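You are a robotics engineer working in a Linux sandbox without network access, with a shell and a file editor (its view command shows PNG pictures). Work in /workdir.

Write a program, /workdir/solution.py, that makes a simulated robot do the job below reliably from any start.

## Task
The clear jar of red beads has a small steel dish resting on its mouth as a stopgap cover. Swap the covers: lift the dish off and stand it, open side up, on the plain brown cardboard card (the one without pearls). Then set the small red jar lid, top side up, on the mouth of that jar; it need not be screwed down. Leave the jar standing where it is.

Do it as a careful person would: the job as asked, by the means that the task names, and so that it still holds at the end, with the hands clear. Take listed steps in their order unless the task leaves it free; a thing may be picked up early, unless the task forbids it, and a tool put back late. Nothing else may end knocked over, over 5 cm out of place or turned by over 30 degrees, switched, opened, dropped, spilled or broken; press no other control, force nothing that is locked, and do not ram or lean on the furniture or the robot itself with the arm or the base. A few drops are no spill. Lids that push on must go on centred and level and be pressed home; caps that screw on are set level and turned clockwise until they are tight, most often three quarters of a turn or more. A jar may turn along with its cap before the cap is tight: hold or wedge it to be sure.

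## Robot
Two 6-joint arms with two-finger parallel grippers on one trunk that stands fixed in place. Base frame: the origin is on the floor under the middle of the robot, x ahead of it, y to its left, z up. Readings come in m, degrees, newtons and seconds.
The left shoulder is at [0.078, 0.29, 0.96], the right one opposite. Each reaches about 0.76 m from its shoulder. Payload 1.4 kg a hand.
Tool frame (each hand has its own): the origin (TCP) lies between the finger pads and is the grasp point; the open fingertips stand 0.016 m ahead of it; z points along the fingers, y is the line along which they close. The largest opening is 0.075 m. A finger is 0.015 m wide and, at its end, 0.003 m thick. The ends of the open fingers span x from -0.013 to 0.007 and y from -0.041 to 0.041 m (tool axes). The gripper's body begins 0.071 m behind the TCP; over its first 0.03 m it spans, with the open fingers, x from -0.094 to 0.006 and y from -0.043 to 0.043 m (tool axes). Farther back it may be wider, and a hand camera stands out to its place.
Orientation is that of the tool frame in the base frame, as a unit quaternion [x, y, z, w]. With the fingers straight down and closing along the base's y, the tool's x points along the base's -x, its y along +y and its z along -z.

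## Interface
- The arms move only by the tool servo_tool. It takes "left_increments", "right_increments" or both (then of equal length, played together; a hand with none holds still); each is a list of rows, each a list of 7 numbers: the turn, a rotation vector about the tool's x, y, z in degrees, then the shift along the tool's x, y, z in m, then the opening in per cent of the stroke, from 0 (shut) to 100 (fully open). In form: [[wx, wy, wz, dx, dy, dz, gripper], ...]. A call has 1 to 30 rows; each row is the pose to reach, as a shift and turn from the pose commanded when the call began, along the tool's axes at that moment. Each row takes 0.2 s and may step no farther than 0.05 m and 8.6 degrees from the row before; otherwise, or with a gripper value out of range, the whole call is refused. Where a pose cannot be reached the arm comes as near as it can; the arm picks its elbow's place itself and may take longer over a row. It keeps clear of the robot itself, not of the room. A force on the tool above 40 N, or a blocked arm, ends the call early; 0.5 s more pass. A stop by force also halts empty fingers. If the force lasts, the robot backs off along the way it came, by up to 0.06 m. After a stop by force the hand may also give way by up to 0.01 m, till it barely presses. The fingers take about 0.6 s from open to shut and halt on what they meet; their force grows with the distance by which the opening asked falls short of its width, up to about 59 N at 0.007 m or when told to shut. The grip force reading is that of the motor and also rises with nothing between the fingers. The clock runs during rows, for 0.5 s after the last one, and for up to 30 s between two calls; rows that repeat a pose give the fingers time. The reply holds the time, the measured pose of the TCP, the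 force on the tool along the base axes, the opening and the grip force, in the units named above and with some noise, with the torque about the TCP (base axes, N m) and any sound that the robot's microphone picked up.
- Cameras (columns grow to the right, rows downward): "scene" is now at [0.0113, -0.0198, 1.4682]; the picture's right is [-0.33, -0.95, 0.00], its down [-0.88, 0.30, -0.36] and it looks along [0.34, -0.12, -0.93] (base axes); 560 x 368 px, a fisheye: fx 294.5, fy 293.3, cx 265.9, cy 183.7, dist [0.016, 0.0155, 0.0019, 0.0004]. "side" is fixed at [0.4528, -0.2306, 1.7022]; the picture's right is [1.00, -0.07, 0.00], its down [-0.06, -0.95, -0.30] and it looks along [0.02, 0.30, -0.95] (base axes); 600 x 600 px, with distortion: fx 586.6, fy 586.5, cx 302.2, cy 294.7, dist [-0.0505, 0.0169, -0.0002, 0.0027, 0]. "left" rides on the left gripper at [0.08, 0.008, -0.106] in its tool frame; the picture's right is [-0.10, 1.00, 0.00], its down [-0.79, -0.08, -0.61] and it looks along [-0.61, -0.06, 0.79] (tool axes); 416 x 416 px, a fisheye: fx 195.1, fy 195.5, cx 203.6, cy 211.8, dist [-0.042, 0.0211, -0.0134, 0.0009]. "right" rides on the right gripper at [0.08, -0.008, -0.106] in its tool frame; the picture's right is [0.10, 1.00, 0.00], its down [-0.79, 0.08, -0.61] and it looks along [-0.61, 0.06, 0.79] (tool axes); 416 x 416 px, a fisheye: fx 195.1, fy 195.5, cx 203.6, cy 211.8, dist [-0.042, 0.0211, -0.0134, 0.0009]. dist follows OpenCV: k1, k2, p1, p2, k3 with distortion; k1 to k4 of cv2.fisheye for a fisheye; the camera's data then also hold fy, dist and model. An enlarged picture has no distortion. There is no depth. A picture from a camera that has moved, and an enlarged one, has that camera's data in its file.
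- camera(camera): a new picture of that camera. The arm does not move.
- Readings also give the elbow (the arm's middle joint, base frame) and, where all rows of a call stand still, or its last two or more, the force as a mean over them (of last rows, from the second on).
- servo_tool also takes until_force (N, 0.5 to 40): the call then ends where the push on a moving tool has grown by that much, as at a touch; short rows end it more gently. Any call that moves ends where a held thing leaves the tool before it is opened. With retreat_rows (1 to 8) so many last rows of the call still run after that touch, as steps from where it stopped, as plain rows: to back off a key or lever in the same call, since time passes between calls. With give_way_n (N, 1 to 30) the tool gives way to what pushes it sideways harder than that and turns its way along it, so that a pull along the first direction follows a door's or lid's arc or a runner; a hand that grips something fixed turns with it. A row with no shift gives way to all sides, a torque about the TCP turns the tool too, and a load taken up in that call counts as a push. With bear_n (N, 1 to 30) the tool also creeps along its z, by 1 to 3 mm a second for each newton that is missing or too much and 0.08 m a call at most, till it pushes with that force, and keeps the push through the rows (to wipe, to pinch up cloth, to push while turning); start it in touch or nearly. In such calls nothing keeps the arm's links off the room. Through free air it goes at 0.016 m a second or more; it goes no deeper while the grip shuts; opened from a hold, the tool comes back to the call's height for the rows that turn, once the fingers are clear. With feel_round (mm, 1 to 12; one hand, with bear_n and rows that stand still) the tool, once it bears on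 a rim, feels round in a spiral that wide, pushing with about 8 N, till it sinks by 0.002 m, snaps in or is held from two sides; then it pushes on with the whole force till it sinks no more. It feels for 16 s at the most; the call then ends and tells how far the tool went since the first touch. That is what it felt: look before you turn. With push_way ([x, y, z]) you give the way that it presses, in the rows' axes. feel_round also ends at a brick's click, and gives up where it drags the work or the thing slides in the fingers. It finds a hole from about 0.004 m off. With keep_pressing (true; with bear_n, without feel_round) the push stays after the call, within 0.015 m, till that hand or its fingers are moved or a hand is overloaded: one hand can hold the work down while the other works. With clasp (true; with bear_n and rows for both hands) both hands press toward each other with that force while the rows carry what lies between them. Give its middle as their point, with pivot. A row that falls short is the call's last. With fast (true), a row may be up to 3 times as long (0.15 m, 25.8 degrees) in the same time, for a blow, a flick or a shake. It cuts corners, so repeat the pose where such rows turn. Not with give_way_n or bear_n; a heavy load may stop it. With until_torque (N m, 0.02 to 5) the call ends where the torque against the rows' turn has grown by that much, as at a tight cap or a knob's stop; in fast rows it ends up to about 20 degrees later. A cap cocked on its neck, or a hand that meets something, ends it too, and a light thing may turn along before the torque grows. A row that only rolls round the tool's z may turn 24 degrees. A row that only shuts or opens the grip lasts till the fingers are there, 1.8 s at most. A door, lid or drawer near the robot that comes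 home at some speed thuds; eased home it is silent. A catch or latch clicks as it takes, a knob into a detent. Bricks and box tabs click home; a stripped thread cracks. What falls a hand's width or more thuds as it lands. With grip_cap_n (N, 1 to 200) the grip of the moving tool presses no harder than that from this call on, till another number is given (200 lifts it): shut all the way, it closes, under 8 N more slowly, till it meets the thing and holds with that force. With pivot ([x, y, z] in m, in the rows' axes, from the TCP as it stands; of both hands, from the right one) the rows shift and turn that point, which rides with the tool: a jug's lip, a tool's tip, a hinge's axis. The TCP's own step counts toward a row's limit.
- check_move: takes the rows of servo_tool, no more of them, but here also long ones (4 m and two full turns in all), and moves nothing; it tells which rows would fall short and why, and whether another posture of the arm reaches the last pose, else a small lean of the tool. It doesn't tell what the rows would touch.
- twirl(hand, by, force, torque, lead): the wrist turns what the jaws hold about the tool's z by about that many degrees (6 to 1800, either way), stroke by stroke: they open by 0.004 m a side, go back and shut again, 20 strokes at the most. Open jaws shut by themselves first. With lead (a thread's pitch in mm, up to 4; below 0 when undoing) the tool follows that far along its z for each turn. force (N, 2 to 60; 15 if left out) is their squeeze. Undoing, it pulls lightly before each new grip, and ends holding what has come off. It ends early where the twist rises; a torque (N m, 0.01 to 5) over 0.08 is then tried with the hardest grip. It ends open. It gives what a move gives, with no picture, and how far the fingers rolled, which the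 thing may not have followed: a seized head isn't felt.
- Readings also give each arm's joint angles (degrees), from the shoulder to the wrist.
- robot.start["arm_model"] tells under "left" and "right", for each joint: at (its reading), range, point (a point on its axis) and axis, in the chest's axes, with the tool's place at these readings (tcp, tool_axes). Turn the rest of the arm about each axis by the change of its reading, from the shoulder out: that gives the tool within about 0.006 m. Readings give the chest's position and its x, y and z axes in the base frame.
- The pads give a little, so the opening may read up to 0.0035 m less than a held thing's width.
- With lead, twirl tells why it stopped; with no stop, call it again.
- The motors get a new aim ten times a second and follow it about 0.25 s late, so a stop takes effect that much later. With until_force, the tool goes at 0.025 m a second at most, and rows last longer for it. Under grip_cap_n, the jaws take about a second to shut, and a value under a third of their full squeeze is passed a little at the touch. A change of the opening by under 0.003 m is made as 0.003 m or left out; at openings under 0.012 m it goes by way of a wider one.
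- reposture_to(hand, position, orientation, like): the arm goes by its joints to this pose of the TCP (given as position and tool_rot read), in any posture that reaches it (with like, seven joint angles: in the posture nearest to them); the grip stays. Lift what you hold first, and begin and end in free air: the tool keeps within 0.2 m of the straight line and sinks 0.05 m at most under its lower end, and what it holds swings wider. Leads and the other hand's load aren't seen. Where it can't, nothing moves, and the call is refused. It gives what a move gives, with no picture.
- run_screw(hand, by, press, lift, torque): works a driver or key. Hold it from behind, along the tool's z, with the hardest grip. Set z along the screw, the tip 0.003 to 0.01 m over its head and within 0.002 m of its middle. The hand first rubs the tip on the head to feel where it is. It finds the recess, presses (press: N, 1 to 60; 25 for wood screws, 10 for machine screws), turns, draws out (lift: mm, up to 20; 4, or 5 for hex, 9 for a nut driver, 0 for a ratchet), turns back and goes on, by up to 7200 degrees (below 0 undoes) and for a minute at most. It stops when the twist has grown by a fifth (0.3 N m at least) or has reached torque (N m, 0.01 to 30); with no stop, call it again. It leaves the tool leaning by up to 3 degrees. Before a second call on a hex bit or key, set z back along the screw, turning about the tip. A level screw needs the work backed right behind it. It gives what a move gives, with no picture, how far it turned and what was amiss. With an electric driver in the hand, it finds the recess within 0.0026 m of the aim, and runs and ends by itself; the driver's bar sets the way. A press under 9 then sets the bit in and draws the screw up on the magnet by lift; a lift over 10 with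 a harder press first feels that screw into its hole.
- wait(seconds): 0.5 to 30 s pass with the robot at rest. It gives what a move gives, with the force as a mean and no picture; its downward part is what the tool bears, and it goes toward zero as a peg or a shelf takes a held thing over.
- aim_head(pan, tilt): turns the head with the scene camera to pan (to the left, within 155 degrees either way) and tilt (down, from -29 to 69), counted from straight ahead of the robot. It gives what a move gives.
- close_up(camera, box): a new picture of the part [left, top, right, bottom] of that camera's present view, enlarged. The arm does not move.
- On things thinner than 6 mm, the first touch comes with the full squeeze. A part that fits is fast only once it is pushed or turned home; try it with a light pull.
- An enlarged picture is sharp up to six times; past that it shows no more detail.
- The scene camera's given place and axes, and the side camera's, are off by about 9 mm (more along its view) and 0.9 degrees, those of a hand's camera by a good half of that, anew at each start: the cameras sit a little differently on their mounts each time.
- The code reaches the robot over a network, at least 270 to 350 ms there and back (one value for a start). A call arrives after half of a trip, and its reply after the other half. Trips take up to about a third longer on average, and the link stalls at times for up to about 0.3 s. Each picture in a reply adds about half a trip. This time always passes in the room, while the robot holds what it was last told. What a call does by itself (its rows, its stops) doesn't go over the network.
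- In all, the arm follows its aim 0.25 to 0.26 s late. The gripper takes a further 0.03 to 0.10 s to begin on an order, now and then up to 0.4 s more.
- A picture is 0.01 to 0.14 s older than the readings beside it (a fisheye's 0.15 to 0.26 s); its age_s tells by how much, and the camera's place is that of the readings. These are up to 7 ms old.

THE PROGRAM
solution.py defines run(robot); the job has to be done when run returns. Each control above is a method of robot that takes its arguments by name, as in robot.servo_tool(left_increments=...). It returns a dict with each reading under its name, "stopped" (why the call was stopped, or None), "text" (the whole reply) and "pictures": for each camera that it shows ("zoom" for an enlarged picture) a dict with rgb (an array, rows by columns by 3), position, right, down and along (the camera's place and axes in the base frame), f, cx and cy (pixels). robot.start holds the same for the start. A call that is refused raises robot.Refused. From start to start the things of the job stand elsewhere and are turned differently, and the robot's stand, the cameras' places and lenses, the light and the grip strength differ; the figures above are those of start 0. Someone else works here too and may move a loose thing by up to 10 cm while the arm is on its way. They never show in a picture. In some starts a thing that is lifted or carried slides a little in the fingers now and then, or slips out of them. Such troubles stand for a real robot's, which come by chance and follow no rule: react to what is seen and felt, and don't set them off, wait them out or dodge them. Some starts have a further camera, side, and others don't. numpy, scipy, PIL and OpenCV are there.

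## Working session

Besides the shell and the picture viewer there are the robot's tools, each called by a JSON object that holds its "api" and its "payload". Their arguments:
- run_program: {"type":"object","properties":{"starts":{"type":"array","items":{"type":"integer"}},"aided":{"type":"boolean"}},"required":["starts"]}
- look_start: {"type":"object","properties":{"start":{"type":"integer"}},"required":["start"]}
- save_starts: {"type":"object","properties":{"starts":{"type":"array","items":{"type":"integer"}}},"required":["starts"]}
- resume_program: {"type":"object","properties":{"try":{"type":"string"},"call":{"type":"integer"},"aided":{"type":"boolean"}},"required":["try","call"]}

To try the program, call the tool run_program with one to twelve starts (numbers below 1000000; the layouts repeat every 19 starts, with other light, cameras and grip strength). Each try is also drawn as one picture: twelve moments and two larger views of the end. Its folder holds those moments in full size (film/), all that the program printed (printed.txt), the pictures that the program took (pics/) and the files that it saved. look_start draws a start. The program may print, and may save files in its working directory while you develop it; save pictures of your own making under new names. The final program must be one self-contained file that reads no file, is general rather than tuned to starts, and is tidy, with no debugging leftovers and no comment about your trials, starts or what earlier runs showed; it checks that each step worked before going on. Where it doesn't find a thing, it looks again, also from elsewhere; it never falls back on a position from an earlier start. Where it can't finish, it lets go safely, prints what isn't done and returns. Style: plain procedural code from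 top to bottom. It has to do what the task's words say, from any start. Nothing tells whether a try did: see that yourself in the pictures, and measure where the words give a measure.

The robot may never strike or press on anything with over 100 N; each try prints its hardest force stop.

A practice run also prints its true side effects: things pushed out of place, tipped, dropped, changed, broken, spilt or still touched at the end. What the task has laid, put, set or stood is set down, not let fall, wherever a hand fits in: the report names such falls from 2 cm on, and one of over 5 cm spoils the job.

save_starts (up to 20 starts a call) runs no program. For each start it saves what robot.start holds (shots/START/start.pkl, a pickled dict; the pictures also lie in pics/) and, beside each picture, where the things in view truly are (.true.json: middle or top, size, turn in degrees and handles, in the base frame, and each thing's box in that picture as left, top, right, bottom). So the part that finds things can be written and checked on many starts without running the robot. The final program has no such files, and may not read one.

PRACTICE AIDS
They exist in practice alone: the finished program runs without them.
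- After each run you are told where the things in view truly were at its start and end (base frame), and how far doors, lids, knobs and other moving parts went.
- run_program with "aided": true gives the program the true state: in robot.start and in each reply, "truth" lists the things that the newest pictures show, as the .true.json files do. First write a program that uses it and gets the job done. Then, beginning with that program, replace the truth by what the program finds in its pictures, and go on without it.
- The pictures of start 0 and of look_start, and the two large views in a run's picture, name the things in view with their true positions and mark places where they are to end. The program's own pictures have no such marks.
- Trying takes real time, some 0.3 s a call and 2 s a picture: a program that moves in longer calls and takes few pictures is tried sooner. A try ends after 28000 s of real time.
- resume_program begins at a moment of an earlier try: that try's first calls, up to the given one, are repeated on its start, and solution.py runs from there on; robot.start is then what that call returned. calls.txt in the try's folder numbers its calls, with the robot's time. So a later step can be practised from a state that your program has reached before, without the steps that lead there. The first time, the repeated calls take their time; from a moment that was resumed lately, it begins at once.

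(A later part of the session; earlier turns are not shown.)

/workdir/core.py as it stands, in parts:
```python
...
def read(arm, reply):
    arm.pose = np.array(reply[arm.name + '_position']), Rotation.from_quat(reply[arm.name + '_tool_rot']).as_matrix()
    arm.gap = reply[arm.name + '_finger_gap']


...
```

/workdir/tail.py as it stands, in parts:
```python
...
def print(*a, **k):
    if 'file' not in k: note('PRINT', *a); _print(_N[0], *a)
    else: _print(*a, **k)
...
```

{"api": "run_program", "payload": {"starts": [2,7,4,9,11,14,15,17,18,1], "aided": true}}

```text
start 2: the program ran to its end; ended at 270 s after 208 calls; force stops 0; side effects: none; picture: runs/033_start2/film.png
truly, at the start (base frame, m): steel dish middle [0.363, 0.011, 0.865], turned -10.0 degrees; plain winding card middle [0.327, 0.157, 0.761], turned -139.0 degrees; jar lid middle [0.572, -0.148, 0.766], turned -45.0 degrees; red bead jar middle [0.363, 0.011, 0.804], turned -11.0 degrees; teal floss middle [0.276, 0.376, 0.761]; upper front lock middle [0.537, 0.3, 0.831], turned to -0.0 degrees (shut 0.0, open 80.0); front leg section middle [0.552, 0.316, 0.867], slid to -0.0 (shut 0.0, open 0.15); lower front lock middle [0.532, 0.294, 0.805], turned to -0.0 degrees (shut 0.0, open 80.0); front leg foot section middle [0.548, 0.31, 0.846], slid to -0.0 (shut 0.0, open 0.15); front tripod leg middle [0.564, 0.329, 0.919], turned to -0.0 degrees (shut -1.0, open 16.0); teal floss reel middle [0.202, 0.421, 0.786], turned -45.0 degrees; front leg brace middle [0.574, 0.338, 0.846], turned to 0.0 degrees (shut -2.0, open 60.0); tripod middle [0.601, 0.368, 0.951], turned -45.0 degrees; tilt lock knob middle [0.581, 0.371, 1.096], turned to 0.0 degrees (shut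 0.0, open 120.0); glass bowl middle [0.619, 0.21, 0.784], turned -45.0 degrees; pan head middle [0.603, 0.37, 1.083], turned to -0.0 degrees (shut 0.0, open 90.0)
truly, at the end (base frame, m): steel dish middle [0.328, 0.158, 0.779], turned 2.0 degrees; plain winding card middle [0.328, 0.159, 0.761], turned -138.0 degrees; jar lid middle [0.362, 0.015, 0.848], turned -17.0 degrees; red bead jar middle [0.362, 0.015, 0.804], turned 0.0 degrees; teal floss reel middle [0.202, 0.421, 0.786], turned -45.0 degrees; winder spindle middle [0.184, 0.523, 0.784], turned to 0.0 degrees (shut 0.0, open 360.0); teal floss middle [0.276, 0.376, 0.761]; turn counter pointer middle [0.227, 0.56, 0.778], turned to 0.0 degrees (shut 0.0, open 360.0); winder crank middle [0.125, 0.582, 0.781], turned to 0.0 degrees (shut 0.0, open 360.0); gold thread reel middle [0.432, 0.466, 0.786], turned -45.0 degrees; gold thread middle [0.443, 0.464, 0.76]; thimble middle [0.237, 0.647, 0.771], turned -45.0 degrees; tilt lock knob middle [0.581, 0.371, 1.096], turned to 0.0 degrees (shut 0.0, open 120.0); front tripod leg middle [0.564, 0.329, 0.919], turned to -0.0 degrees (shut -1.0, open 16.0); left tripod leg middle [0.586, 0.423, 0.919], turned to -0.0 degrees (shut -1.0, open 16.0); tripod middle [0.601, 0.368, 0.951], turned -45.0 degrees
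truly, parts that move: upper front lock turns from 0 (shut) to 80 (open) degrees: -0 at the start, -0 to -0 on the way, -0 at the end; front leg section slides from 0 (shut) to 150 (open) mm: -0 at the start, -0 to -0 on the way, -0 at the end; lower front lock turns from 0 (shut) to 80 (open) degrees: -0 at the start, -0 to -0 on the way, -0 at the end; front leg foot section slides from 0 (shut) to 150 (open) mm: -0 at the start, -0 to -0 on the way, -0 at the end; front tripod leg turns from -1 (shut) to 16 (open) degrees: -0 at the start, -0 to -0 on the way, -0 at the end; front leg brace turns from -2 (shut) to 60 (open) degrees: 0 at the start, 0 to 0 on the way, 0 at the end; tilt lock knob turns from 0 (shut) to 120 (open) degrees: 0 at the start, 0 to 0 on the way, 0 at the end; pan head turns from 0 (shut) to 90 (open) degrees: -0 at the start, -0 to -0 on the way, -0 at the end
0 fault ('doubt', 'dish')
49 the dish does not stand level in the middle of the card
208 Done: the dish stands on the card and the lid sits on the jar.

start 7: the program ran to its end; ended at 183 s after 137 calls; force stops 0; side effects: none; picture: runs/033_start7/film.png
truly, at the start (base frame, m): steel dish middle [0.51, -0.084, 0.865], turned -18.0 degrees; plain winding card middle [0.275, 0.186, 0.761], turned -143.0 degrees; jar lid middle [0.526, -0.195, 0.766], turned -45.0 degrees; red bead jar middle [0.51, -0.084, 0.804], turned -18.0 degrees; teal floss middle [0.311, 0.34, 0.761]; teal floss reel middle [0.237, 0.385, 0.786], turned -45.0 degrees; upper front lock middle [0.573, 0.264, 0.831], turned to -0.0 degrees (shut 0.0, open 80.0); lower front lock middle [0.567, 0.258, 0.805], turned to -0.0 degrees (shut 0.0, open 80.0); front leg foot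 section middle [0.583, 0.275, 0.846], slid to -0.0 (shut 0.0, open 0.15); front leg section middle [0.587, 0.281, 0.867], slid to -0.0 (shut 0.0, open 0.15); front tripod leg middle [0.6, 0.294, 0.919], turned to -0.0 degrees (shut -1.0, open 16.0); front leg brace middle [0.609, 0.303, 0.846], turned to 0.0 degrees (shut -2.0, open 60.0)
truly, at the end (base frame, m): steel dish middle [0.276, 0.183, 0.779], turned 11.0 degrees; plain winding card middle [0.275, 0.186, 0.761], turned -143.0 degrees; jar lid middle [0.51, -0.084, 0.848], turned -65.0 degrees; red bead jar middle [0.51, -0.084, 0.804], turned -18.0 degrees; teal floss reel middle [0.237, 0.385, 0.786], turned -45.0 degrees; winder spindle middle [0.219, 0.488, 0.784], turned to 0.0 degrees (shut 0.0, open 360.0); winder crank middle [0.16, 0.547, 0.781], turned to 0.0 degrees (shut 0.0, open 360.0); teal floss middle [0.311, 0.34, 0.761]; thimble middle [0.272, 0.612, 0.771], turned -45.0 degrees; gold thread reel middle [0.468, 0.431, 0.786], turned -45.0 degrees; teaspoon middle [0.308, 0.675, 0.767], turned -33.0 degrees; gold thread middle [0.479, 0.428, 0.76]; tilt lock knob middle [0.616, 0.336, 1.096], turned to 0.0 degrees (shut 0.0, open 120.0); front tripod leg middle [0.6, 0.294, 0.919], turned to -0.0 degrees (shut -1.0, open 16.0); left tripod leg middle [0.622, 0.388, 0.919], turned to -0.0 degrees (shut -1.0, open 16.0); jar lid middle [0.455, 0.731, 0.845], turned -13.0 degrees
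truly, parts that move: upper front lock turns from 0 (shut) to 80 (open) degrees: -0 at the start, -0 to -0 on the way, -0 at the end; lower front lock turns from 0 (shut) to 80 (open) degrees: -0 at the start, -0 to -0 on the way, -0 at the end; front leg foot section slides from 0 (shut) to 150 (open) mm: -0 at the start, -0 to -0 on the way, -0 at the end; front leg section slides from 0 (shut) to 150 (open) mm: -0 at the start, -0 to -0 on the way, -0 at the end; front tripod leg turns from -1 (shut) to 16 (open) degrees: -0 at the start, -0 to -0 on the way, -0 at the end; front leg brace turns from -2 (shut) to 60 (open) degrees: 0 at the start, 0 to 0 on the way, 0 at the end; winder spindle turns from 0 (shut) to 360 (open) degrees: 0 at the start, 0 to 0 on the way, 0 at the end; winder crank turns from 0 (shut) to 360 (open) degrees: 0 at the start, 0 to 0 on the way, 0 at the end
0 fault ('blind',)
137 Done: the dish stands on the card and the lid sits on the jar.

start 4: the program ran to its end; ended at 195 s after 149 calls; force stops 0; side effects: none; picture: runs/033_start4/film.png
truly, at the start (base frame, m): steel dish middle [0.412, 0.019, 0.865], turned -130.0 degrees; plain winding card middle [0.364, 0.2, 0.761], turned 32.0 degrees; jar lid middle [0.569, -0.145, 0.766], turned -45.0 degrees; red bead jar middle [0.412, 0.019, 0.804], turned -130.0 degrees; upper front lock middle [0.537, 0.3, 0.831], turned to -0.0 degrees (shut 0.0, open 80.0); teal floss middle [0.276, 0.376, 0.761]; front leg section middle [0.552, 0.316, 0.867], slid to -0.0 (shut 0.0, open 0.15); lower front lock middle [0.532, 0.294, 0.805], turned to -0.0 degrees (shut 0.0, open 80.0); front leg foot section middle [0.547, 0.311, 0.846], slid to -0.0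 (shut 0.0, open 0.15); front tripod leg middle [0.564, 0.329, 0.919], turned to -0.0 degrees (shut -1.0, open 16.0); teal floss reel middle [0.201, 0.421, 0.786], turned -45.0 degrees; front leg brace middle [0.574, 0.339, 0.846], turned to 0.0 degrees (shut -2.0, open 60.0); tripod middle [0.601, 0.368, 0.951], turned -45.0 degrees; glass bowl middle [0.619, 0.211, 0.784], turned -45.0 degrees; tilt lock knob middle [0.581, 0.371, 1.096], turned to 0.0 degrees (shut 0.0, open 120.0); pan head middle [0.603, 0.37, 1.083], turned to -0.0 degrees (shut 0.0, open 90.0)
truly, at the end (base frame, m): steel dish middle [0.365, 0.2, 0.779], turned -125.0 degrees; plain winding card middle [0.364, 0.2, 0.761], turned 32.0 degrees; jar lid middle [0.412, 0.019, 0.848], turned -18.0 degrees; red bead jar middle [0.412, 0.019, 0.804], turned -130.0 degrees; teal floss reel middle [0.201, 0.421, 0.786], turned -45.0 degrees; winder spindle middle [0.184, 0.523, 0.784], turned to 0.0 degrees (shut 0.0, open 360.0); teal floss middle [0.276, 0.376, 0.761]; turn counter pointer middle [0.227, 0.56, 0.778], turned to 0.0 degrees (shut 0.0, open 360.0); winder crank middle [0.125, 0.582, 0.781], turned to 0.0 degrees (shut 0.0, open 360.0); gold thread reel middle [0.432, 0.467, 0.786], turned -45.0 degrees; thimble middle [0.237, 0.647, 0.771], turned -45.0 degrees; gold thread middle [0.443, 0.464, 0.76]; tilt lock knob middle [0.581, 0.371, 1.096], turned to 0.0 degrees (shut 0.0, open 120.0); front tripod leg middle [0.564, 0.329, 0.919], turned to -0.0 degrees (shut -1.0, open 16.0); front leg section middle [0.552, 0.316, 0.867], slid to -0.0 (shut 0.0, open 0.15); left tripod leg middle [0.586, 0.424, 0.919], turned to -0.0 degrees (shut -1.0, open 16.0)
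truly, parts that move: upper front lock turns from 0 (shut) to 80 (open) degrees: -0 at the start, -0 to -0 on the way, -0 at the end; front leg section slides from 0 (shut) to 150 (open) mm: -0 at the start, -0 to -0 on the way, -0 at the end; lower front lock turns from 0 (shut) to 80 (open) degrees: -0 at the start, -0 to -0 on the way, -0 at the end; front leg foot section slides from 0 (shut) to 150 (open) mm: -0 at the start, -0 to -0 on the way, -0 at the end; front tripod leg turns from -1 (shut) to 16 (open) degrees: -0 at the start, -0 to -0 on the way, -0 at the end; front leg brace turns from -2 (shut) to 60 (open) degrees: 0 at the start, 0 to 0 on the way, 0 at the end; tilt lock knob turns from 0 (shut) to 120 (open) degrees: 0 at the start, 0 to 0 on the way, 0 at the end; pan head turns from 0 (shut) to 90 (open) degrees: -0 at the start, -0 to -0 on the way, -0 at the end
0 fault ('drop', 'dish', 2, 0.5)
32 the dish slipped out of the fingers
149 Done: the dish stands on the card and the lid sits on the jar.

start 9: the program ran to its end; ended at 217 s after 149 calls; force stops 0; side effects: none; picture: runs/033_start9/film.png
truly, at the start (base frame, m): steel dish middle [0.486, 0.075, 0.865], turned -153.0 degrees; plain winding card middle [0.354, 0.137, 0.761], turned 64.0 degrees; jar lid middle [0.596, -0.054, 0.766], turned -45.0 degrees; red bead jar middle [0.486, 0.075, 0.804], turned -153.0 degrees; teal floss middle [0.311, 0.411, 0.761]; upper front lock middle [0.573, 0.335, 0.831], turned to -0.0 degrees (shut 0.0, open 80.0); lower front lock middle [0.567, 0.329, 0.805], turned to -0.0 degrees (shut 0.0, open 80.0); front leg section middle [0.587, 0.352, 0.867], slid to -0.0 (shut 0.0, open 0.15); front leg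 foot section middle [0.583, 0.346, 0.846], slid to -0.0 (shut 0.0, open 0.15); teal floss reel middle [0.237, 0.456, 0.786], turned -45.0 degrees; front tripod leg middle [0.6, 0.365, 0.919], turned to -0.0 degrees (shut -1.0, open 16.0); front leg brace middle [0.609, 0.374, 0.846], turned to 0.0 degrees (shut -2.0, open 60.0); glass bowl middle [0.655, 0.246, 0.784], turned -45.0 degrees; tripod middle [0.636, 0.403, 0.951], turned -45.0 degrees; tilt lock knob middle [0.616, 0.407, 1.096], turned to 0.0 degrees (shut 0.0, open 120.0); tassel floss middle [0.667, 0.106, 0.763]
truly, at the end (base frame, m): steel dish middle [0.353, 0.139, 0.779], turned -151.0 degrees; plain winding card middle [0.354, 0.137, 0.761], turned 64.0 degrees; jar lid middle [0.486, 0.075, 0.848], turned -28.0 degrees; red bead jar middle [0.486, 0.075, 0.804], turned -154.0 degrees; teal floss reel middle [0.237, 0.456, 0.786], turned -45.0 degrees; winder spindle middle [0.219, 0.559, 0.784], turned to 0.0 degrees (shut 0.0, open 360.0); teal floss middle [0.311, 0.411, 0.761]; turn counter pointer middle [0.262, 0.595, 0.778], turned to 0.0 degrees (shut 0.0, open 360.0); winder crank middle [0.16, 0.618, 0.781], turned to 0.0 degrees (shut 0.0, open 360.0); gold thread reel middle [0.468, 0.502, 0.786], turned -45.0 degrees; thimble middle [0.272, 0.682, 0.771], turned -45.0 degrees; gold thread middle [0.479, 0.499, 0.76]; front tripod leg middle [0.6, 0.365, 0.919], turned to -0.0 degrees (shut -1.0, open 16.0); tilt lock knob middle [0.616, 0.407, 1.096], turned to 0.0 degrees (shut 0.0, open 120.0); front leg section middle [0.587, 0.352, 0.867], slid to -0.0 (shut 0.0, open 0.15); front leg foot section middle [0.583, 0.346, 0.846], slid to -0.0 (shut 0.0, open 0.15)
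truly, parts that move: upper front lock turns from 0 (shut) to 80 (open) degrees: -0 at the start, -0 to -0 on the way, -0 at the end; lower front lock turns from 0 (shut) to 80 (open) degrees: -0 at the start, -0 to -0 on the way, -0 at the end; front leg section slides from 0 (shut) to 150 (open) mm: -0 at the start, -0 to -0 on the way, -0 at the end; front leg foot section slides from 0 (shut) to 150 (open) mm: -0 at the start, -0 to -0 on the way, -0 at the end; front tripod leg turns from -1 (shut) to 16 (open) degrees: -0 at the start, -0 to -0 on the way, -0 at the end; front leg brace turns from -2 (shut) to 60 (open) degrees: 0 at the start, 0 to 0 on the way, 0 at the end; tilt lock knob turns from 0 (shut) to 120 (open) degrees: 0 at the start, 0 to 0 on the way, 0 at the end; winder spindle turns from 0 (shut) to 360 (open) degrees: 0 at the start, 0 to 0 on the way, 0 at the end
0 fault ('drop', 'lid', 2, 0.5)
85 the lid slipped out of the fingers
149 Done: the dish stands on the card and the lid sits on the jar.

start 11: the program ran to its end; ended at 145 s after 119 calls; force stops 0; side effects: none; picture: runs/033_start11/film.png
truly, at the start (base frame, m): steel dish middle [0.399, 0.034, 0.865], turned 63.0 degrees; plain winding card middle [0.333, 0.182, 0.761], turned -151.0 degrees; jar lid middle [0.56, -0.136, 0.766], turned -45.0 degrees; red bead jar middle [0.399, 0.034, 0.804], turned 63.0 degrees; front tripod leg middle [0.564, 0.329, 0.919], turned to -0.0 degrees (shut -1.0, open 16.0); teal floss middle [0.276, 0.376, 0.761]; front leg section middle [0.552, 0.316, 0.867], slid to -0.0 (shut 0.0, open 0.15); upper front lock middle [0.537, 0.3, 0.831], turned to -0.0 degrees (shut 0.0, open 80.0); front leg foot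 section middle [0.547, 0.311, 0.846], slid to -0.0 (shut 0.0, open 0.15); lower front lock middle [0.532, 0.294, 0.805], turned to -0.0 degrees (shut 0.0, open 80.0); teal floss reel middle [0.201, 0.421, 0.786], turned -45.0 degrees; tilt lock knob middle [0.581, 0.371, 1.096], turned to 0.0 degrees (shut 0.0, open 120.0); tripod middle [0.601, 0.368, 0.951], turned -45.0 degrees; pan head middle [0.603, 0.37, 1.083], turned to -0.0 degrees (shut 0.0, open 90.0); tilt handle middle [0.604, 0.393, 1.11], turned to -0.0 degrees (shut 0.0, open 75.0); phone clamp jaw middle [0.603, 0.371, 1.177], slid to -0.0 (shut 0.0, open 0.032)
truly, at the end (base frame, m): steel dish middle [0.33, 0.184, 0.779], turned 79.0 degrees; plain winding card middle [0.333, 0.182, 0.761], turned -151.0 degrees; jar lid middle [0.398, 0.032, 0.848], turned -16.0 degrees; red bead jar middle [0.398, 0.032, 0.804], turned 64.0 degrees; teal floss reel middle [0.201, 0.421, 0.786], turned -45.0 degrees; winder spindle middle [0.184, 0.523, 0.784], turned to 0.0 degrees (shut 0.0, open 360.0); teal floss middle [0.276, 0.376, 0.761]; winder crank middle [0.125, 0.582, 0.781], turned to 0.0 degrees (shut 0.0, open 360.0); gold thread reel middle [0.432, 0.467, 0.786], turned -45.0 degrees; thimble middle [0.237, 0.647, 0.771], turned -45.0 degrees; gold thread middle [0.443, 0.464, 0.76]; tilt lock knob middle [0.581, 0.371, 1.096], turned to 0.0 degrees (shut 0.0, open 120.0); front tripod leg middle [0.564, 0.329, 0.919], turned to -0.0 degrees (shut -1.0, open 16.0); left tripod leg middle [0.586, 0.424, 0.919], turned to -0.0 degrees (shut -1.0, open 16.0); teaspoon middle [0.272, 0.711, 0.767], turned -33.0 degrees; front leg section middle [0.552, 0.316, 0.867], slid to -0.0 (shut 0.0,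 open 0.15)
truly, parts that move: front tripod leg turns from -1 (shut) to 16 (open) degrees: -0 at the start, -0 to -0 on the way, -0 at the end; front leg section slides from 0 (shut) to 150 (open) mm: -0 at the start, -0 to -0 on the way, -0 at the end; upper front lock turns from 0 (shut) to 80 (open) degrees: -0 at the start, -0 to -0 on the way, -0 at the end; front leg foot section slides from 0 (shut) to 150 (open) mm: -0 at the start, -0 to -0 on the way, -0 at the end; lower front lock turns from 0 (shut) to 80 (open) degrees: -0 at the start, -0 to -0 on the way, -0 at the end; tilt lock knob turns from 0 (shut) to 120 (open) degrees: 0 at the start, 0 to 0 on the way, 0 at the end; pan head turns from 0 (shut) to 90 (open) degrees: -0 at the start, -0 to -0 on the way, -0 at the end; tilt handle turns from 0 (shut) to 75 (open) degrees: -0 at the start, -0 to -0 on the way, -0 at the end
0 fault ('shift', 'card', 0.06, -0.07)
119 Done: the dish stands on the card and the lid sits on the jar.

start 14: the program ran to its end; ended at 182 s after 132 calls; force stops 0; side effects: none; picture: runs/033_start14/film.png
truly, at the start (base frame, m): steel dish middle [0.453, 0.084, 0.865], turned 168.0 degrees; plain winding card middle [0.319, 0.248, 0.761], turned -86.0 degrees; jar lid middle [0.578, -0.012, 0.766], turned -45.0 degrees; red bead jar middle [0.453, 0.084, 0.804], turned 168.0 degrees; teal floss middle [0.347, 0.447, 0.761]; teal floss reel middle [0.272, 0.492, 0.786], turned -45.0 degrees; upper front lock middle [0.608, 0.371, 0.831], turned to -0.0 degrees (shut 0.0, open 80.0); lower front lock middle [0.603, 0.365, 0.805], turned to -0.0 degrees (shut 0.0, open 80.0); front leg section middle [0.623, 0.387, 0.867],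 slid to -0.0 (shut 0.0, open 0.15); front leg foot section middle [0.618, 0.381, 0.846], slid to -0.0 (shut 0.0, open 0.15); front tripod leg middle [0.635, 0.4, 0.919], turned to -0.0 degrees (shut -1.0, open 16.0); gold thread reel middle [0.503, 0.537, 0.786], turned -45.0 degrees; winder spindle middle [0.254, 0.594, 0.784], turned to 0.0 degrees (shut 0.0, open 360.0); gold thread middle [0.514, 0.534, 0.76]; tilt lock knob middle [0.652, 0.442, 1.096], turned to 0.0 degrees (shut 0.0, open 120.0); tripod middle [0.672, 0.439, 0.951], turned -45.0 degrees
truly, at the end (base frame, m): steel dish middle [0.316, 0.249, 0.779], turned -170.0 degrees; plain winding card middle [0.319, 0.248, 0.761], turned -86.0 degrees; jar lid middle [0.452, 0.084, 0.848], turned -32.0 degrees; red bead jar middle [0.452, 0.084, 0.804], turned 169.0 degrees; teal floss reel middle [0.272, 0.492, 0.786], turned -45.0 degrees; teal floss middle [0.347, 0.447, 0.761]; winder spindle middle [0.254, 0.594, 0.784], turned to 0.0 degrees (shut 0.0, open 360.0); winder crank middle [0.195, 0.653, 0.781], turned to 0.0 degrees (shut 0.0, open 360.0); gold thread reel middle [0.503, 0.537, 0.786], turned -45.0 degrees; thimble middle [0.307, 0.718, 0.771], turned -45.0 degrees; gold thread middle [0.514, 0.534, 0.76]; front tripod leg middle [0.635, 0.4, 0.919], turned to -0.0 degrees (shut -1.0, open 16.0); front leg section middle [0.623, 0.387, 0.867], slid to -0.0 (shut 0.0, open 0.15); upper front lock middle [0.608, 0.371, 0.831], turned to -0.0 degrees (shut 0.0, open 80.0); tilt lock knob middle [0.652, 0.442, 1.096], turned to 0.0 degrees (shut 0.0, open 120.0); front leg foot section middle [0.618, 0.381, 0.846], slid to -0.0 (shut 0.0, open 0.15)
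truly, parts that move: upper front lock turns from 0 (shut) to 80 (open) degrees: -0 at the start, -0 to -0 on the way, -0 at the end; lower front lock turns from 0 (shut) to 80 (open) degrees: -0 at the start, -0 to -0 on the way, -0 at the end; front leg section slides from 0 (shut) to 150 (open) mm: -0 at the start, -0 to -0 on the way, -0 at the end; front leg foot section slides from 0 (shut) to 150 (open) mm: -0 at the start, -0 to -0 on the way, -0 at the end; front tripod leg turns from -1 (shut) to 16 (open) degrees: -0 at the start, -0 to -0 on the way, -0 at the end; winder spindle turns from 0 (shut) to 360 (open) degrees: 0 at the start, 0 to 0 on the way, 0 at the end; tilt lock knob turns from 0 (shut) to 120 (open) degrees: 0 at the start, 0 to 0 on the way, 0 at the end; winder crank turns from 0 (shut) to 360 (open) degrees: 0 at the start, 0 to 0 on the way, 0 at the end
0 fault ('shift', 'jar', -0.05, 0.08)
74 the left hand is held up by something
132 Done: the dish stands on the card and the lid sits on the jar.

start 15: the program ran to its end; ended at 174 s after 127 calls; force stops 0; side effects: none; picture: runs/033_start15/film.png
truly, at the start (base frame, m): steel dish middle [0.509, -0.059, 0.865], turned 167.0 degrees; plain winding card middle [0.436, 0.021, 0.761], turned -52.0 degrees; jar lid middle [0.627, -0.203, 0.766], turned -45.0 degrees; red bead jar middle [0.509, -0.059, 0.804], turned 167.0 degrees; teal floss middle [0.311, 0.34, 0.761]; upper front lock middle [0.573, 0.264, 0.831], turned to -0.0 degrees (shut 0.0, open 80.0); lower front lock middle [0.567, 0.258, 0.805], turned to -0.0 degrees (shut 0.0, open 80.0); front leg section middle [0.587, 0.281, 0.867], slid to -0.0 (shut 0.0, open 0.15); front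 leg foot section middle [0.583, 0.275, 0.846], slid to -0.0 (shut 0.0, open 0.15); front tripod leg middle [0.6, 0.294, 0.919], turned to -0.0 degrees (shut -1.0, open 16.0); teal floss reel middle [0.237, 0.385, 0.786], turned -45.0 degrees; front leg brace middle [0.609, 0.303, 0.846], turned to 0.0 degrees (shut -2.0, open 60.0); glass bowl middle [0.655, 0.175, 0.784], turned -45.0 degrees; tripod middle [0.636, 0.332, 0.951], turned -45.0 degrees; tilt lock knob middle [0.616, 0.336, 1.096], turned to 0.0 degrees (shut 0.0, open 120.0); gold thread reel middle [0.468, 0.431, 0.786], turned -45.0 degrees
truly, at the end (base frame, m): steel dish middle [0.436, 0.019, 0.779], turned 172.0 degrees; plain winding card middle [0.436, 0.021, 0.761], turned -52.0 degrees; jar lid middle [0.508, -0.059, 0.848], turned -27.0 degrees; red bead jar middle [0.508, -0.059, 0.804], turned 167.0 degrees; teal floss reel middle [0.237, 0.385, 0.786], turned -45.0 degrees; winder spindle middle [0.219, 0.488, 0.784], turned to 0.0 degrees (shut 0.0, open 360.0); winder crank middle [0.16, 0.547, 0.781], turned to 0.0 degrees (shut 0.0, open 360.0); teal floss middle [0.311, 0.34, 0.761]; thimble middle [0.272, 0.612, 0.771], turned -45.0 degrees; gold thread reel middle [0.468, 0.431, 0.786], turned -45.0 degrees; gold thread middle [0.479, 0.428, 0.76]; teaspoon middle [0.308, 0.675, 0.767], turned -33.0 degrees; tilt lock knob middle [0.616, 0.336, 1.096], turned to 0.0 degrees (shut 0.0, open 120.0); front tripod leg middle [0.6, 0.294, 0.919], turned to -0.0 degrees (shut -1.0, open 16.0); left tripod leg middle [0.622, 0.388, 0.919], turned to -0.0 degrees (shut -1.0, open 16.0); front leg section middle [0.587, 0.281, 0.867], slid to -0.0 (shut 0.0, open 0.15)
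truly, parts that move: upper front lock turns from 0 (shut) to 80 (open) degrees: -0 at the start, -0 to -0 on the way, -0 at the end; lower front lock turns from 0 (shut) to 80 (open) degrees: -0 at the start, -0 to -0 on the way, -0 at the end; front leg section slides from 0 (shut) to 150 (open) mm: -0 at the start, -0 to -0 on the way, -0 at the end; front leg foot section slides from 0 (shut) to 150 (open) mm: -0 at the start, -0 to -0 on the way, -0 at the end; front tripod leg turns from -1 (shut) to 16 (open) degrees: -0 at the start, -0 to -0 on the way, -0 at the end; front leg brace turns from -2 (shut) to 60 (open) degrees: 0 at the start, 0 to 0 on the way, 0 at the end; tilt lock knob turns from 0 (shut) to 120 (open) degrees: 0 at the start, 0 to 0 on the way, 0 at the end; winder spindle turns from 0 (shut) to 360 (open) degrees: 0 at the start, 0 to 0 on the way, 0 at the end
0 fault ('shift', 'dish', 0.03, 0.09)
18 the dish is not where it was
127 Done: the dish stands on the card and the lid sits on the jar.

start 17: the program ran to its end; ended at 196 s after 151 calls; force stops 0; side effects: steel dish was dropped, not set down; picture: runs/033_start17/film.png
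truly, at the start (base frame, m): steel dish middle [0.45, 0.071, 0.865], turned 104.0 degrees; plain winding card middle [0.405, 0.245, 0.761], turned -37.0 degrees; jar lid middle [0.633, -0.138, 0.766], turned -45.0 degrees; red bead jar middle [0.45, 0.071, 0.804], turned 104.0 degrees; teal floss middle [0.347, 0.376, 0.761]; teal floss reel middle [0.272, 0.421, 0.786], turned -45.0 degrees; upper front lock middle [0.608, 0.3, 0.831], turned to -0.0 degrees (shut 0.0, open 80.0); front leg section middle [0.623, 0.316, 0.867], slid to -0.0 (shut 0.0, open 0.15); front leg foot section middle [0.618, 0.31, 0.846], slid to -0.0 (shut 0.0, open 0.15); lower front lock middle [0.603, 0.294, 0.805], turned to -0.0 degrees (shut 0.0, open 80.0); front tripod leg middle [0.635, 0.329, 0.919], turned to -0.0 degrees (shut -1.0, open 16.0); front leg brace middle [0.644, 0.338, 0.846], turned to 0.0 degrees (shut -2.0, open 60.0); gold thread reel middle [0.503, 0.466, 0.786], turned -45.0 degrees; tripod middle [0.672, 0.368, 0.951], turned -45.0 degrees; tilt lock knob middle [0.652, 0.371, 1.096], turned to 0.0 degrees (shut 0.0, open 120.0); gold thread middle [0.514, 0.464, 0.76]
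truly, at the end (base frame, m): steel dish middle [0.41, 0.246, 0.779], turned 133.0 degrees; plain winding card middle [0.405, 0.246, 0.761], turned -38.0 degrees; jar lid middle [0.449, 0.072, 0.848], turned -17.0 degrees; red bead jar middle [0.449, 0.072, 0.804], turned 104.0 degrees; teal floss reel middle [0.272, 0.421, 0.786], turned -45.0 degrees; winder spindle middle [0.255, 0.523, 0.784], turned to 0.0 degrees (shut 0.0, open 360.0); winder crank middle [0.196, 0.582, 0.781], turned to 0.0 degrees (shut 0.0, open 360.0); teal floss middle [0.347, 0.376, 0.761]; thimble middle [0.308, 0.647, 0.771], turned -45.0 degrees; gold thread reel middle [0.503, 0.466, 0.786], turned -45.0 degrees; gold thread middle [0.514, 0.464, 0.76]; teaspoon middle [0.343, 0.711, 0.767], turned -33.0 degrees; tilt lock knob middle [0.652, 0.371, 1.096], turned to 0.0 degrees (shut 0.0, open 120.0); front tripod leg middle [0.635, 0.329, 0.919], turned to -0.0 degrees (shut -1.0, open 16.0)
truly, parts that move: upper front lock turns from 0 (shut) to 80 (open) degrees: -0 at the start, -0 to -0 on the way, -0 at the end; front leg section slides from 0 (shut) to 150 (open) mm: -0 at the start, -0 to -0 on the way, -0 at the end; front leg foot section slides from 0 (shut) to 150 (open) mm: -0 at the start, -0 to -0 on the way, -0 at the end; lower front lock turns from 0 (shut) to 80 (open) degrees: -0 at the start, -0 to -0 on the way, -0 at the end; front tripod leg turns from -1 (shut) to 16 (open) degrees: -0 at the start, -0 to -0 on the way, -0 at the end; front leg brace turns from -2 (shut) to 60 (open) degrees: 0 at the start, 0 to 0 on the way, 0 at the end; tilt lock knob turns from 0 (shut) to 120 (open) degrees: 0 at the start, 0 to 0 on the way, 0 at the end; winder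 spindle turns from 0 (shut) to 360 (open) degrees: 0 at the start, 0 to 0 on the way, 0 at the end
0 fault ('drop', 'dish', 3, 0.9)
39 the dish slipped out of the fingers
151 Done: the dish stands on the card and the lid sits on the jar.

start 18: the program ran to its end; ended at 151 s after 121 calls; force stops 0; side effects: none; picture: runs/033_start18/film.png
truly, at the start (base frame, m): steel dish middle [0.577, 0.184, 0.865], turned 16.0 degrees; plain winding card middle [0.344, 0.163, 0.761], turned 177.0 degrees; jar lid middle [0.628, 0.048, 0.766], turned -45.0 degrees; red bead jar middle [0.577, 0.184, 0.804], turned 16.0 degrees; teal floss middle [0.346, 0.517, 0.761]; teal floss reel middle [0.272, 0.562, 0.786], turned -45.0 degrees
truly, at the end (base frame, m): steel dish middle [0.349, 0.161, 0.779], turned -11.0 degrees; plain winding card middle [0.344, 0.163, 0.761], turned 177.0 degrees; jar lid middle [0.576, 0.185, 0.848], turned -35.0 degrees; red bead jar middle [0.576, 0.185, 0.804], turned 15.0 degrees; teal floss reel middle [0.272, 0.562, 0.786], turned -45.0 degrees; teal floss middle [0.346, 0.517, 0.761]; winder spindle middle [0.254, 0.665, 0.784], turned to 0.0 degrees (shut 0.0, open 360.0); winder crank middle [0.195, 0.724, 0.781], turned to 0.0 degrees (shut 0.0, open 360.0); gold thread reel middle [0.503, 0.608, 0.786], turned -45.0 degrees; front tripod leg middle [0.635, 0.471, 0.919], turned to -0.0 degrees (shut -1.0, open 16.0); front leg section middle [0.623, 0.458, 0.867], slid to -0.0 (shut 0.0, open 0.15); upper front lock middle [0.608, 0.441, 0.831], turned to -0.0 degrees (shut 0.0, open 80.0); front leg foot section middle [0.618, 0.452, 0.846], slid to -0.0 (shut 0.0, open 0.15); gold thread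 middle [0.514, 0.605, 0.76]; lower front lock middle [0.602, 0.435, 0.805], turned to -0.0 degrees (shut 0.0, open 80.0); tilt lock knob middle [0.652, 0.513, 1.096], turned to 0.0 degrees (shut 0.0, open 120.0)
truly, parts that move: winder spindle turns from 0 (shut) to 360 (open) degrees: 0 at the start, 0 to 0 on the way, 0 at the end; winder crank turns from 0 (shut) to 360 (open) degrees: 0 at the start, 0 to 0 on the way, 0 at the end; front tripod leg turns from -1 (shut) to 16 (open) degrees: -0 at the start, -0 to -0 on the way, -0 at the end; front leg section slides from 0 (shut) to 150 (open) mm: -0 at the start, -0 to -0 on the way, -0 at the end; upper front lock turns from 0 (shut) to 80 (open) degrees: -0 at the start, -0 to -0 on the way, -0 at the end; front leg foot section slides from 0 (shut) to 150 (open) mm: -0 at the start, -0 to -0 on the way, -0 at the end; lower front lock turns from 0 (shut) to 80 (open) degrees: -0 at the start, -0 to -0 on the way, -0 at the end; tilt lock knob turns from 0 (shut) to 120 (open) degrees: 0 at the start, 0 to 0 on the way, 0 at the end
0 fault ('lose', 'card', 2)
121 Done: the dish stands on the card and the lid sits on the jar.

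start 1: the program ran to its end; ended at 171 s after 118 calls; force stops 0; side effects: none; picture: runs/033_start1/film.png
truly, at the start (base frame, m): steel dish middle [0.501, -0.037, 0.865], turned 1.0 degrees; plain winding card middle [0.463, 0.166, 0.761], turned -117.0 degrees; jar lid middle [0.612, -0.179, 0.766], turned -45.0 degrees; red bead jar middle [0.501, -0.037, 0.804], turned 1.0 degrees; teal floss middle [0.382, 0.34, 0.761]; teal floss reel middle [0.307, 0.385, 0.786], turned -45.0 degrees
truly, at the end (base frame, m): steel dish middle [0.468, 0.166, 0.779], turned 21.0 degrees; plain winding card middle [0.463, 0.166, 0.761], turned -117.0 degrees; jar lid middle [0.5, -0.037, 0.848], turned -25.0 degrees; red bead jar middle [0.5, -0.037, 0.804], turned 1.0 degrees; teal floss reel middle [0.307, 0.385, 0.786], turned -45.0 degrees; winder spindle middle [0.29, 0.488, 0.784], turned to 0.0 degrees (shut 0.0, open 360.0); winder crank middle [0.231, 0.547, 0.781], turned to 0.0 degrees (shut 0.0, open 360.0); turn counter pointer middle [0.333, 0.524, 0.778], turned to 0.0 degrees (shut 0.0, open 360.0); teal floss middle [0.382, 0.34, 0.761]; thimble middle [0.343, 0.612, 0.771], turned -45.0 degrees; gold thread reel middle [0.538, 0.431, 0.786], turned -45.0 degrees; teaspoon middle [0.378, 0.675, 0.767], turned -33.0 degrees; gold thread middle [0.549, 0.428, 0.76]
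truly, parts that move: winder spindle turns from 0 (shut) to 360 (open) degrees: 0 at the start, 0 to 0 on the way, 0 at the end; winder crank turns from 0 (shut) to 360 (open) degrees: 0 at the start, 0 to 0 on the way, 0 at the end; front tripod leg turns from -1 (shut) to 16 (open) degrees: -0 at the start, -0 to -0 on the way, -0 at the end; front leg section slides from 0 (shut) to 150 (open) mm: -0 at the start, -0 to -0 on the way, -0 at the end; upper front lock turns from 0 (shut) to 80 (open) degrees: -0 at the start, -0 to -0 on the way, -0 at the end; tilt lock knob turns from 0 (shut) to 120 (open) degrees: 0 at the start, 0 to 0 on the way, 0 at the end; front leg foot section slides from 0 (shut) to 150 (open) mm: -0 at the start, -0 to -0 on the way, -0 at the end; lower front lock turns from 0 (shut) to 80 (open) degrees: -0 at the start, -0 to -0 on the way, -0 at the end
0 fault ('blind',)
118 Done: the dish stands on the card and the lid sits on the jar.
```

```bash
cd /workdir && cp core.py core_v7.py && cp core.py solution.py && awk '$1>=50 && $1<=80' runs/033_start14/notes.txt | cut -c1-200
```

```text
50   move move l at [319.8 291.9 795.6] by [0.1 0.3 0.4] lead [-0.9  0.5 -4.2] gap 3.3 elb 136
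51   move move l at [318.9 291.9 793. ] by [-0.9  0.  -2.6] lead [ 0.   0.5 -1.6] gap 33.7 elb 136
52   move move l at [316.1 291.1 848.9] by [-2.8 -0.8 55.9] lead [2.8 0.8 4.1] gap 33.7 elb 130
53   move move l at [316.5 292.2 850.1] by [0.4 1.1 1.2] lead [ 2.4 -0.3  2.9] gap 75.1 elb 130
54 fit 24 stands_on<stands_on dish share 0.88 at [322.  248.2 766.2] moved [ 0.4 -0.9 -2.2] tilt [-1.4  1. ] err [ 6.  -0.8  4.7] 0
54 fit 25 stands_on<stands_on card share 1.00 at [323.  249.3 768.6] moved [1.  1.1 2.4] tilt [-2.   0.9] err [4.  1.3 6.6] 0
54 INSPECT dish True
55   move move l at [314.2 291.  955.2] by [ -1.7  -1.  104.7] lead [1.7 1.  4.8] gap 75.1 elb 112
56   move move l at [ 220.2  418.3 1028.2] by [-94.  127.3  73. ] lead [-0.2  1.7  1.8] gap 75.1 elb 91
57   move move r at [ 218.  -420.1 1030.4] by [ 0.4 -0.7  1. ] lead [ 2.   0.1 -0.4] gap 75.1 elb 91
60 hunt 26 lid [array([580.,   8., 760.]), array([464., 104., 760.]), array([724., 388., 760.]), array([ 528., -260.,  760.]), array([ 436., -216.,  760.])]
61 fit 27 hunt<survey lid share 1.00 at [580.3   6.6 759.3] moved [ 0.3 -1.4 -0.7] tilt [ 0.1 -0.3] err [ 2.3 18.6 -0.2] 0
64 hunt 28 jar [array([456., 100., 848.]), array([528.,   8., 848.]), array([416.,  92., 848.]), array([496.,  92., 848.]), array([484., 132., 848.])]
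65 fit 29 hunt<survey jar share 0.86 at [454.1 101.  849.3] moved [-1.9  1.   1.3] tilt [ 1.1 -0.4] err [ 1.1 17.   1.3] 0
65 FAULT ('shift', 'jar', -0.05, 0.08)
65 PICK lid left [579.8   6.6 760. ] yaw -29 tilt 41 grip [ 7.2  0.  17.3] ease 48
66   move move l at [575.4  10.6 964.9] by [ 355.2 -407.7  -63.3] lead [-0.8 -1.1 -4.9] gap 75.1 elb 34
67   move move l at [576.8   9.8 893.8] by [  1.4  -0.8 -71.1] lead [-2.2 -0.3 -6. ] gap 75.1 elb 49
68 fit 30 sight<sight lid share 1.00 at [580.9 -27.5 771.6] moved [  1.2 -34.   11.6] tilt [-1.6  3.5] err [  2.9 -15.5  12.1] 0
69   move move l at [573.9 -17.2 881. ] by [ -2.  -27.1 -12.9] lead [-2.3 -0.8 -8.3] gap 75.1 elb 52
70 fit 31 sight<sight lid share 1.00 at [578.3 -27.1 771.1] moved [-2.6  0.3 -0.5] tilt [-1.4  3.9] err [  0.3 -15.1  11.6] 0
71   move move l at [573.3 -20.3 835.8] by [  0.3  -3.4 -45.2] lead [ -2.6  -0.2 -10.6] gap 75.1 elb 56
72 fit 32 sight<sight lid share 0.95 at [576.8 -24.3 768.4] moved [-1.5  2.8 -2.6] tilt [-0.9  3.6] err [ -1.2 -12.3   8.9] 0
73   move move l at [578.  -24.9 836.3] by [ 5.8 -4.2  2.1] lead [ -8.3   6.6 -34.5] gap 75.1 elb 56
74 fit 33 sight<sight lid share 0.97 at [578.1 -22.9 768.4] moved [ 1.3  1.4 -0.1] tilt [-1.   3.7] err [  0.1 -10.9   8.9] 0
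74 PRINT the left hand is held up by something
75   move move l at [577.1 -25.9 968.4] by [  0.3  -0.8 131.7] lead [-0.3  0.8 -8.4] gap 75.1 elb 27
76   move move l at [ 220.2  419.  1028. ] by [-356.9  444.9   59.6] lead [-0.2  1.   2. ] gap 75.1 elb 91
77   move move r at [ 218.3 -420.4 1030.3] by [ 0.3 -0.3 -0.1] lead [ 1.7  0.4 -0.3] gap 75.1 elb 91
80 hunt 34 lid [array([580.,   8., 760.]), array([520. ,   8. , 841.5]), array([464., 104., 760.]), array([416. ,  92. , 841.5]), array([644. , 344. , 841.5])]
```

```bash
cd /workdir && cmp core.py solution.py && wc -l solution.py && awk 'length>120' solution.py | wc -l && grep -nE "open\(|pickle|truth|import " solution.py && python - <<'E'
import ast,builtins
t=ast.parse(open('/workdir/solution.py').read())
defs={n.name for n in t.body if isinstance(n,(ast.FunctionDef,ast.ClassDef))}|{x.id for n in t.body if isinstance(n,ast.Assign) for x in n.targets}
used={n.id for n in ast.walk(t) if isinstance(n,ast.Name) and isinstance(n.ctx,ast.Load)}
stored={n.id for n in ast.walk(t) if isinstance(n,ast.Name) and isinstance(n.ctx,ast.Store)}|{a.arg for n in ast.walk(t) if isinstance(n,ast.arguments) for a in n.args+([n.kwarg] if n.kwarg else [])}
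print('unused',defs-used); print('undefined',used-defs-stored-set(dir(builtins)))
E
```

```text
928 solution.py
0
6:from itertools import product
7:from types import SimpleNamespace
9:import cv2
10:import numpy as np
11:from scipy.spatial import ConvexHull
12:from scipy.spatial.transform import Rotation
unused {'run'}
undefined {'Rotation', 'product', 'ConvexHull', 'trouble', 'np', 'SimpleNamespace', 'cv2'}
```

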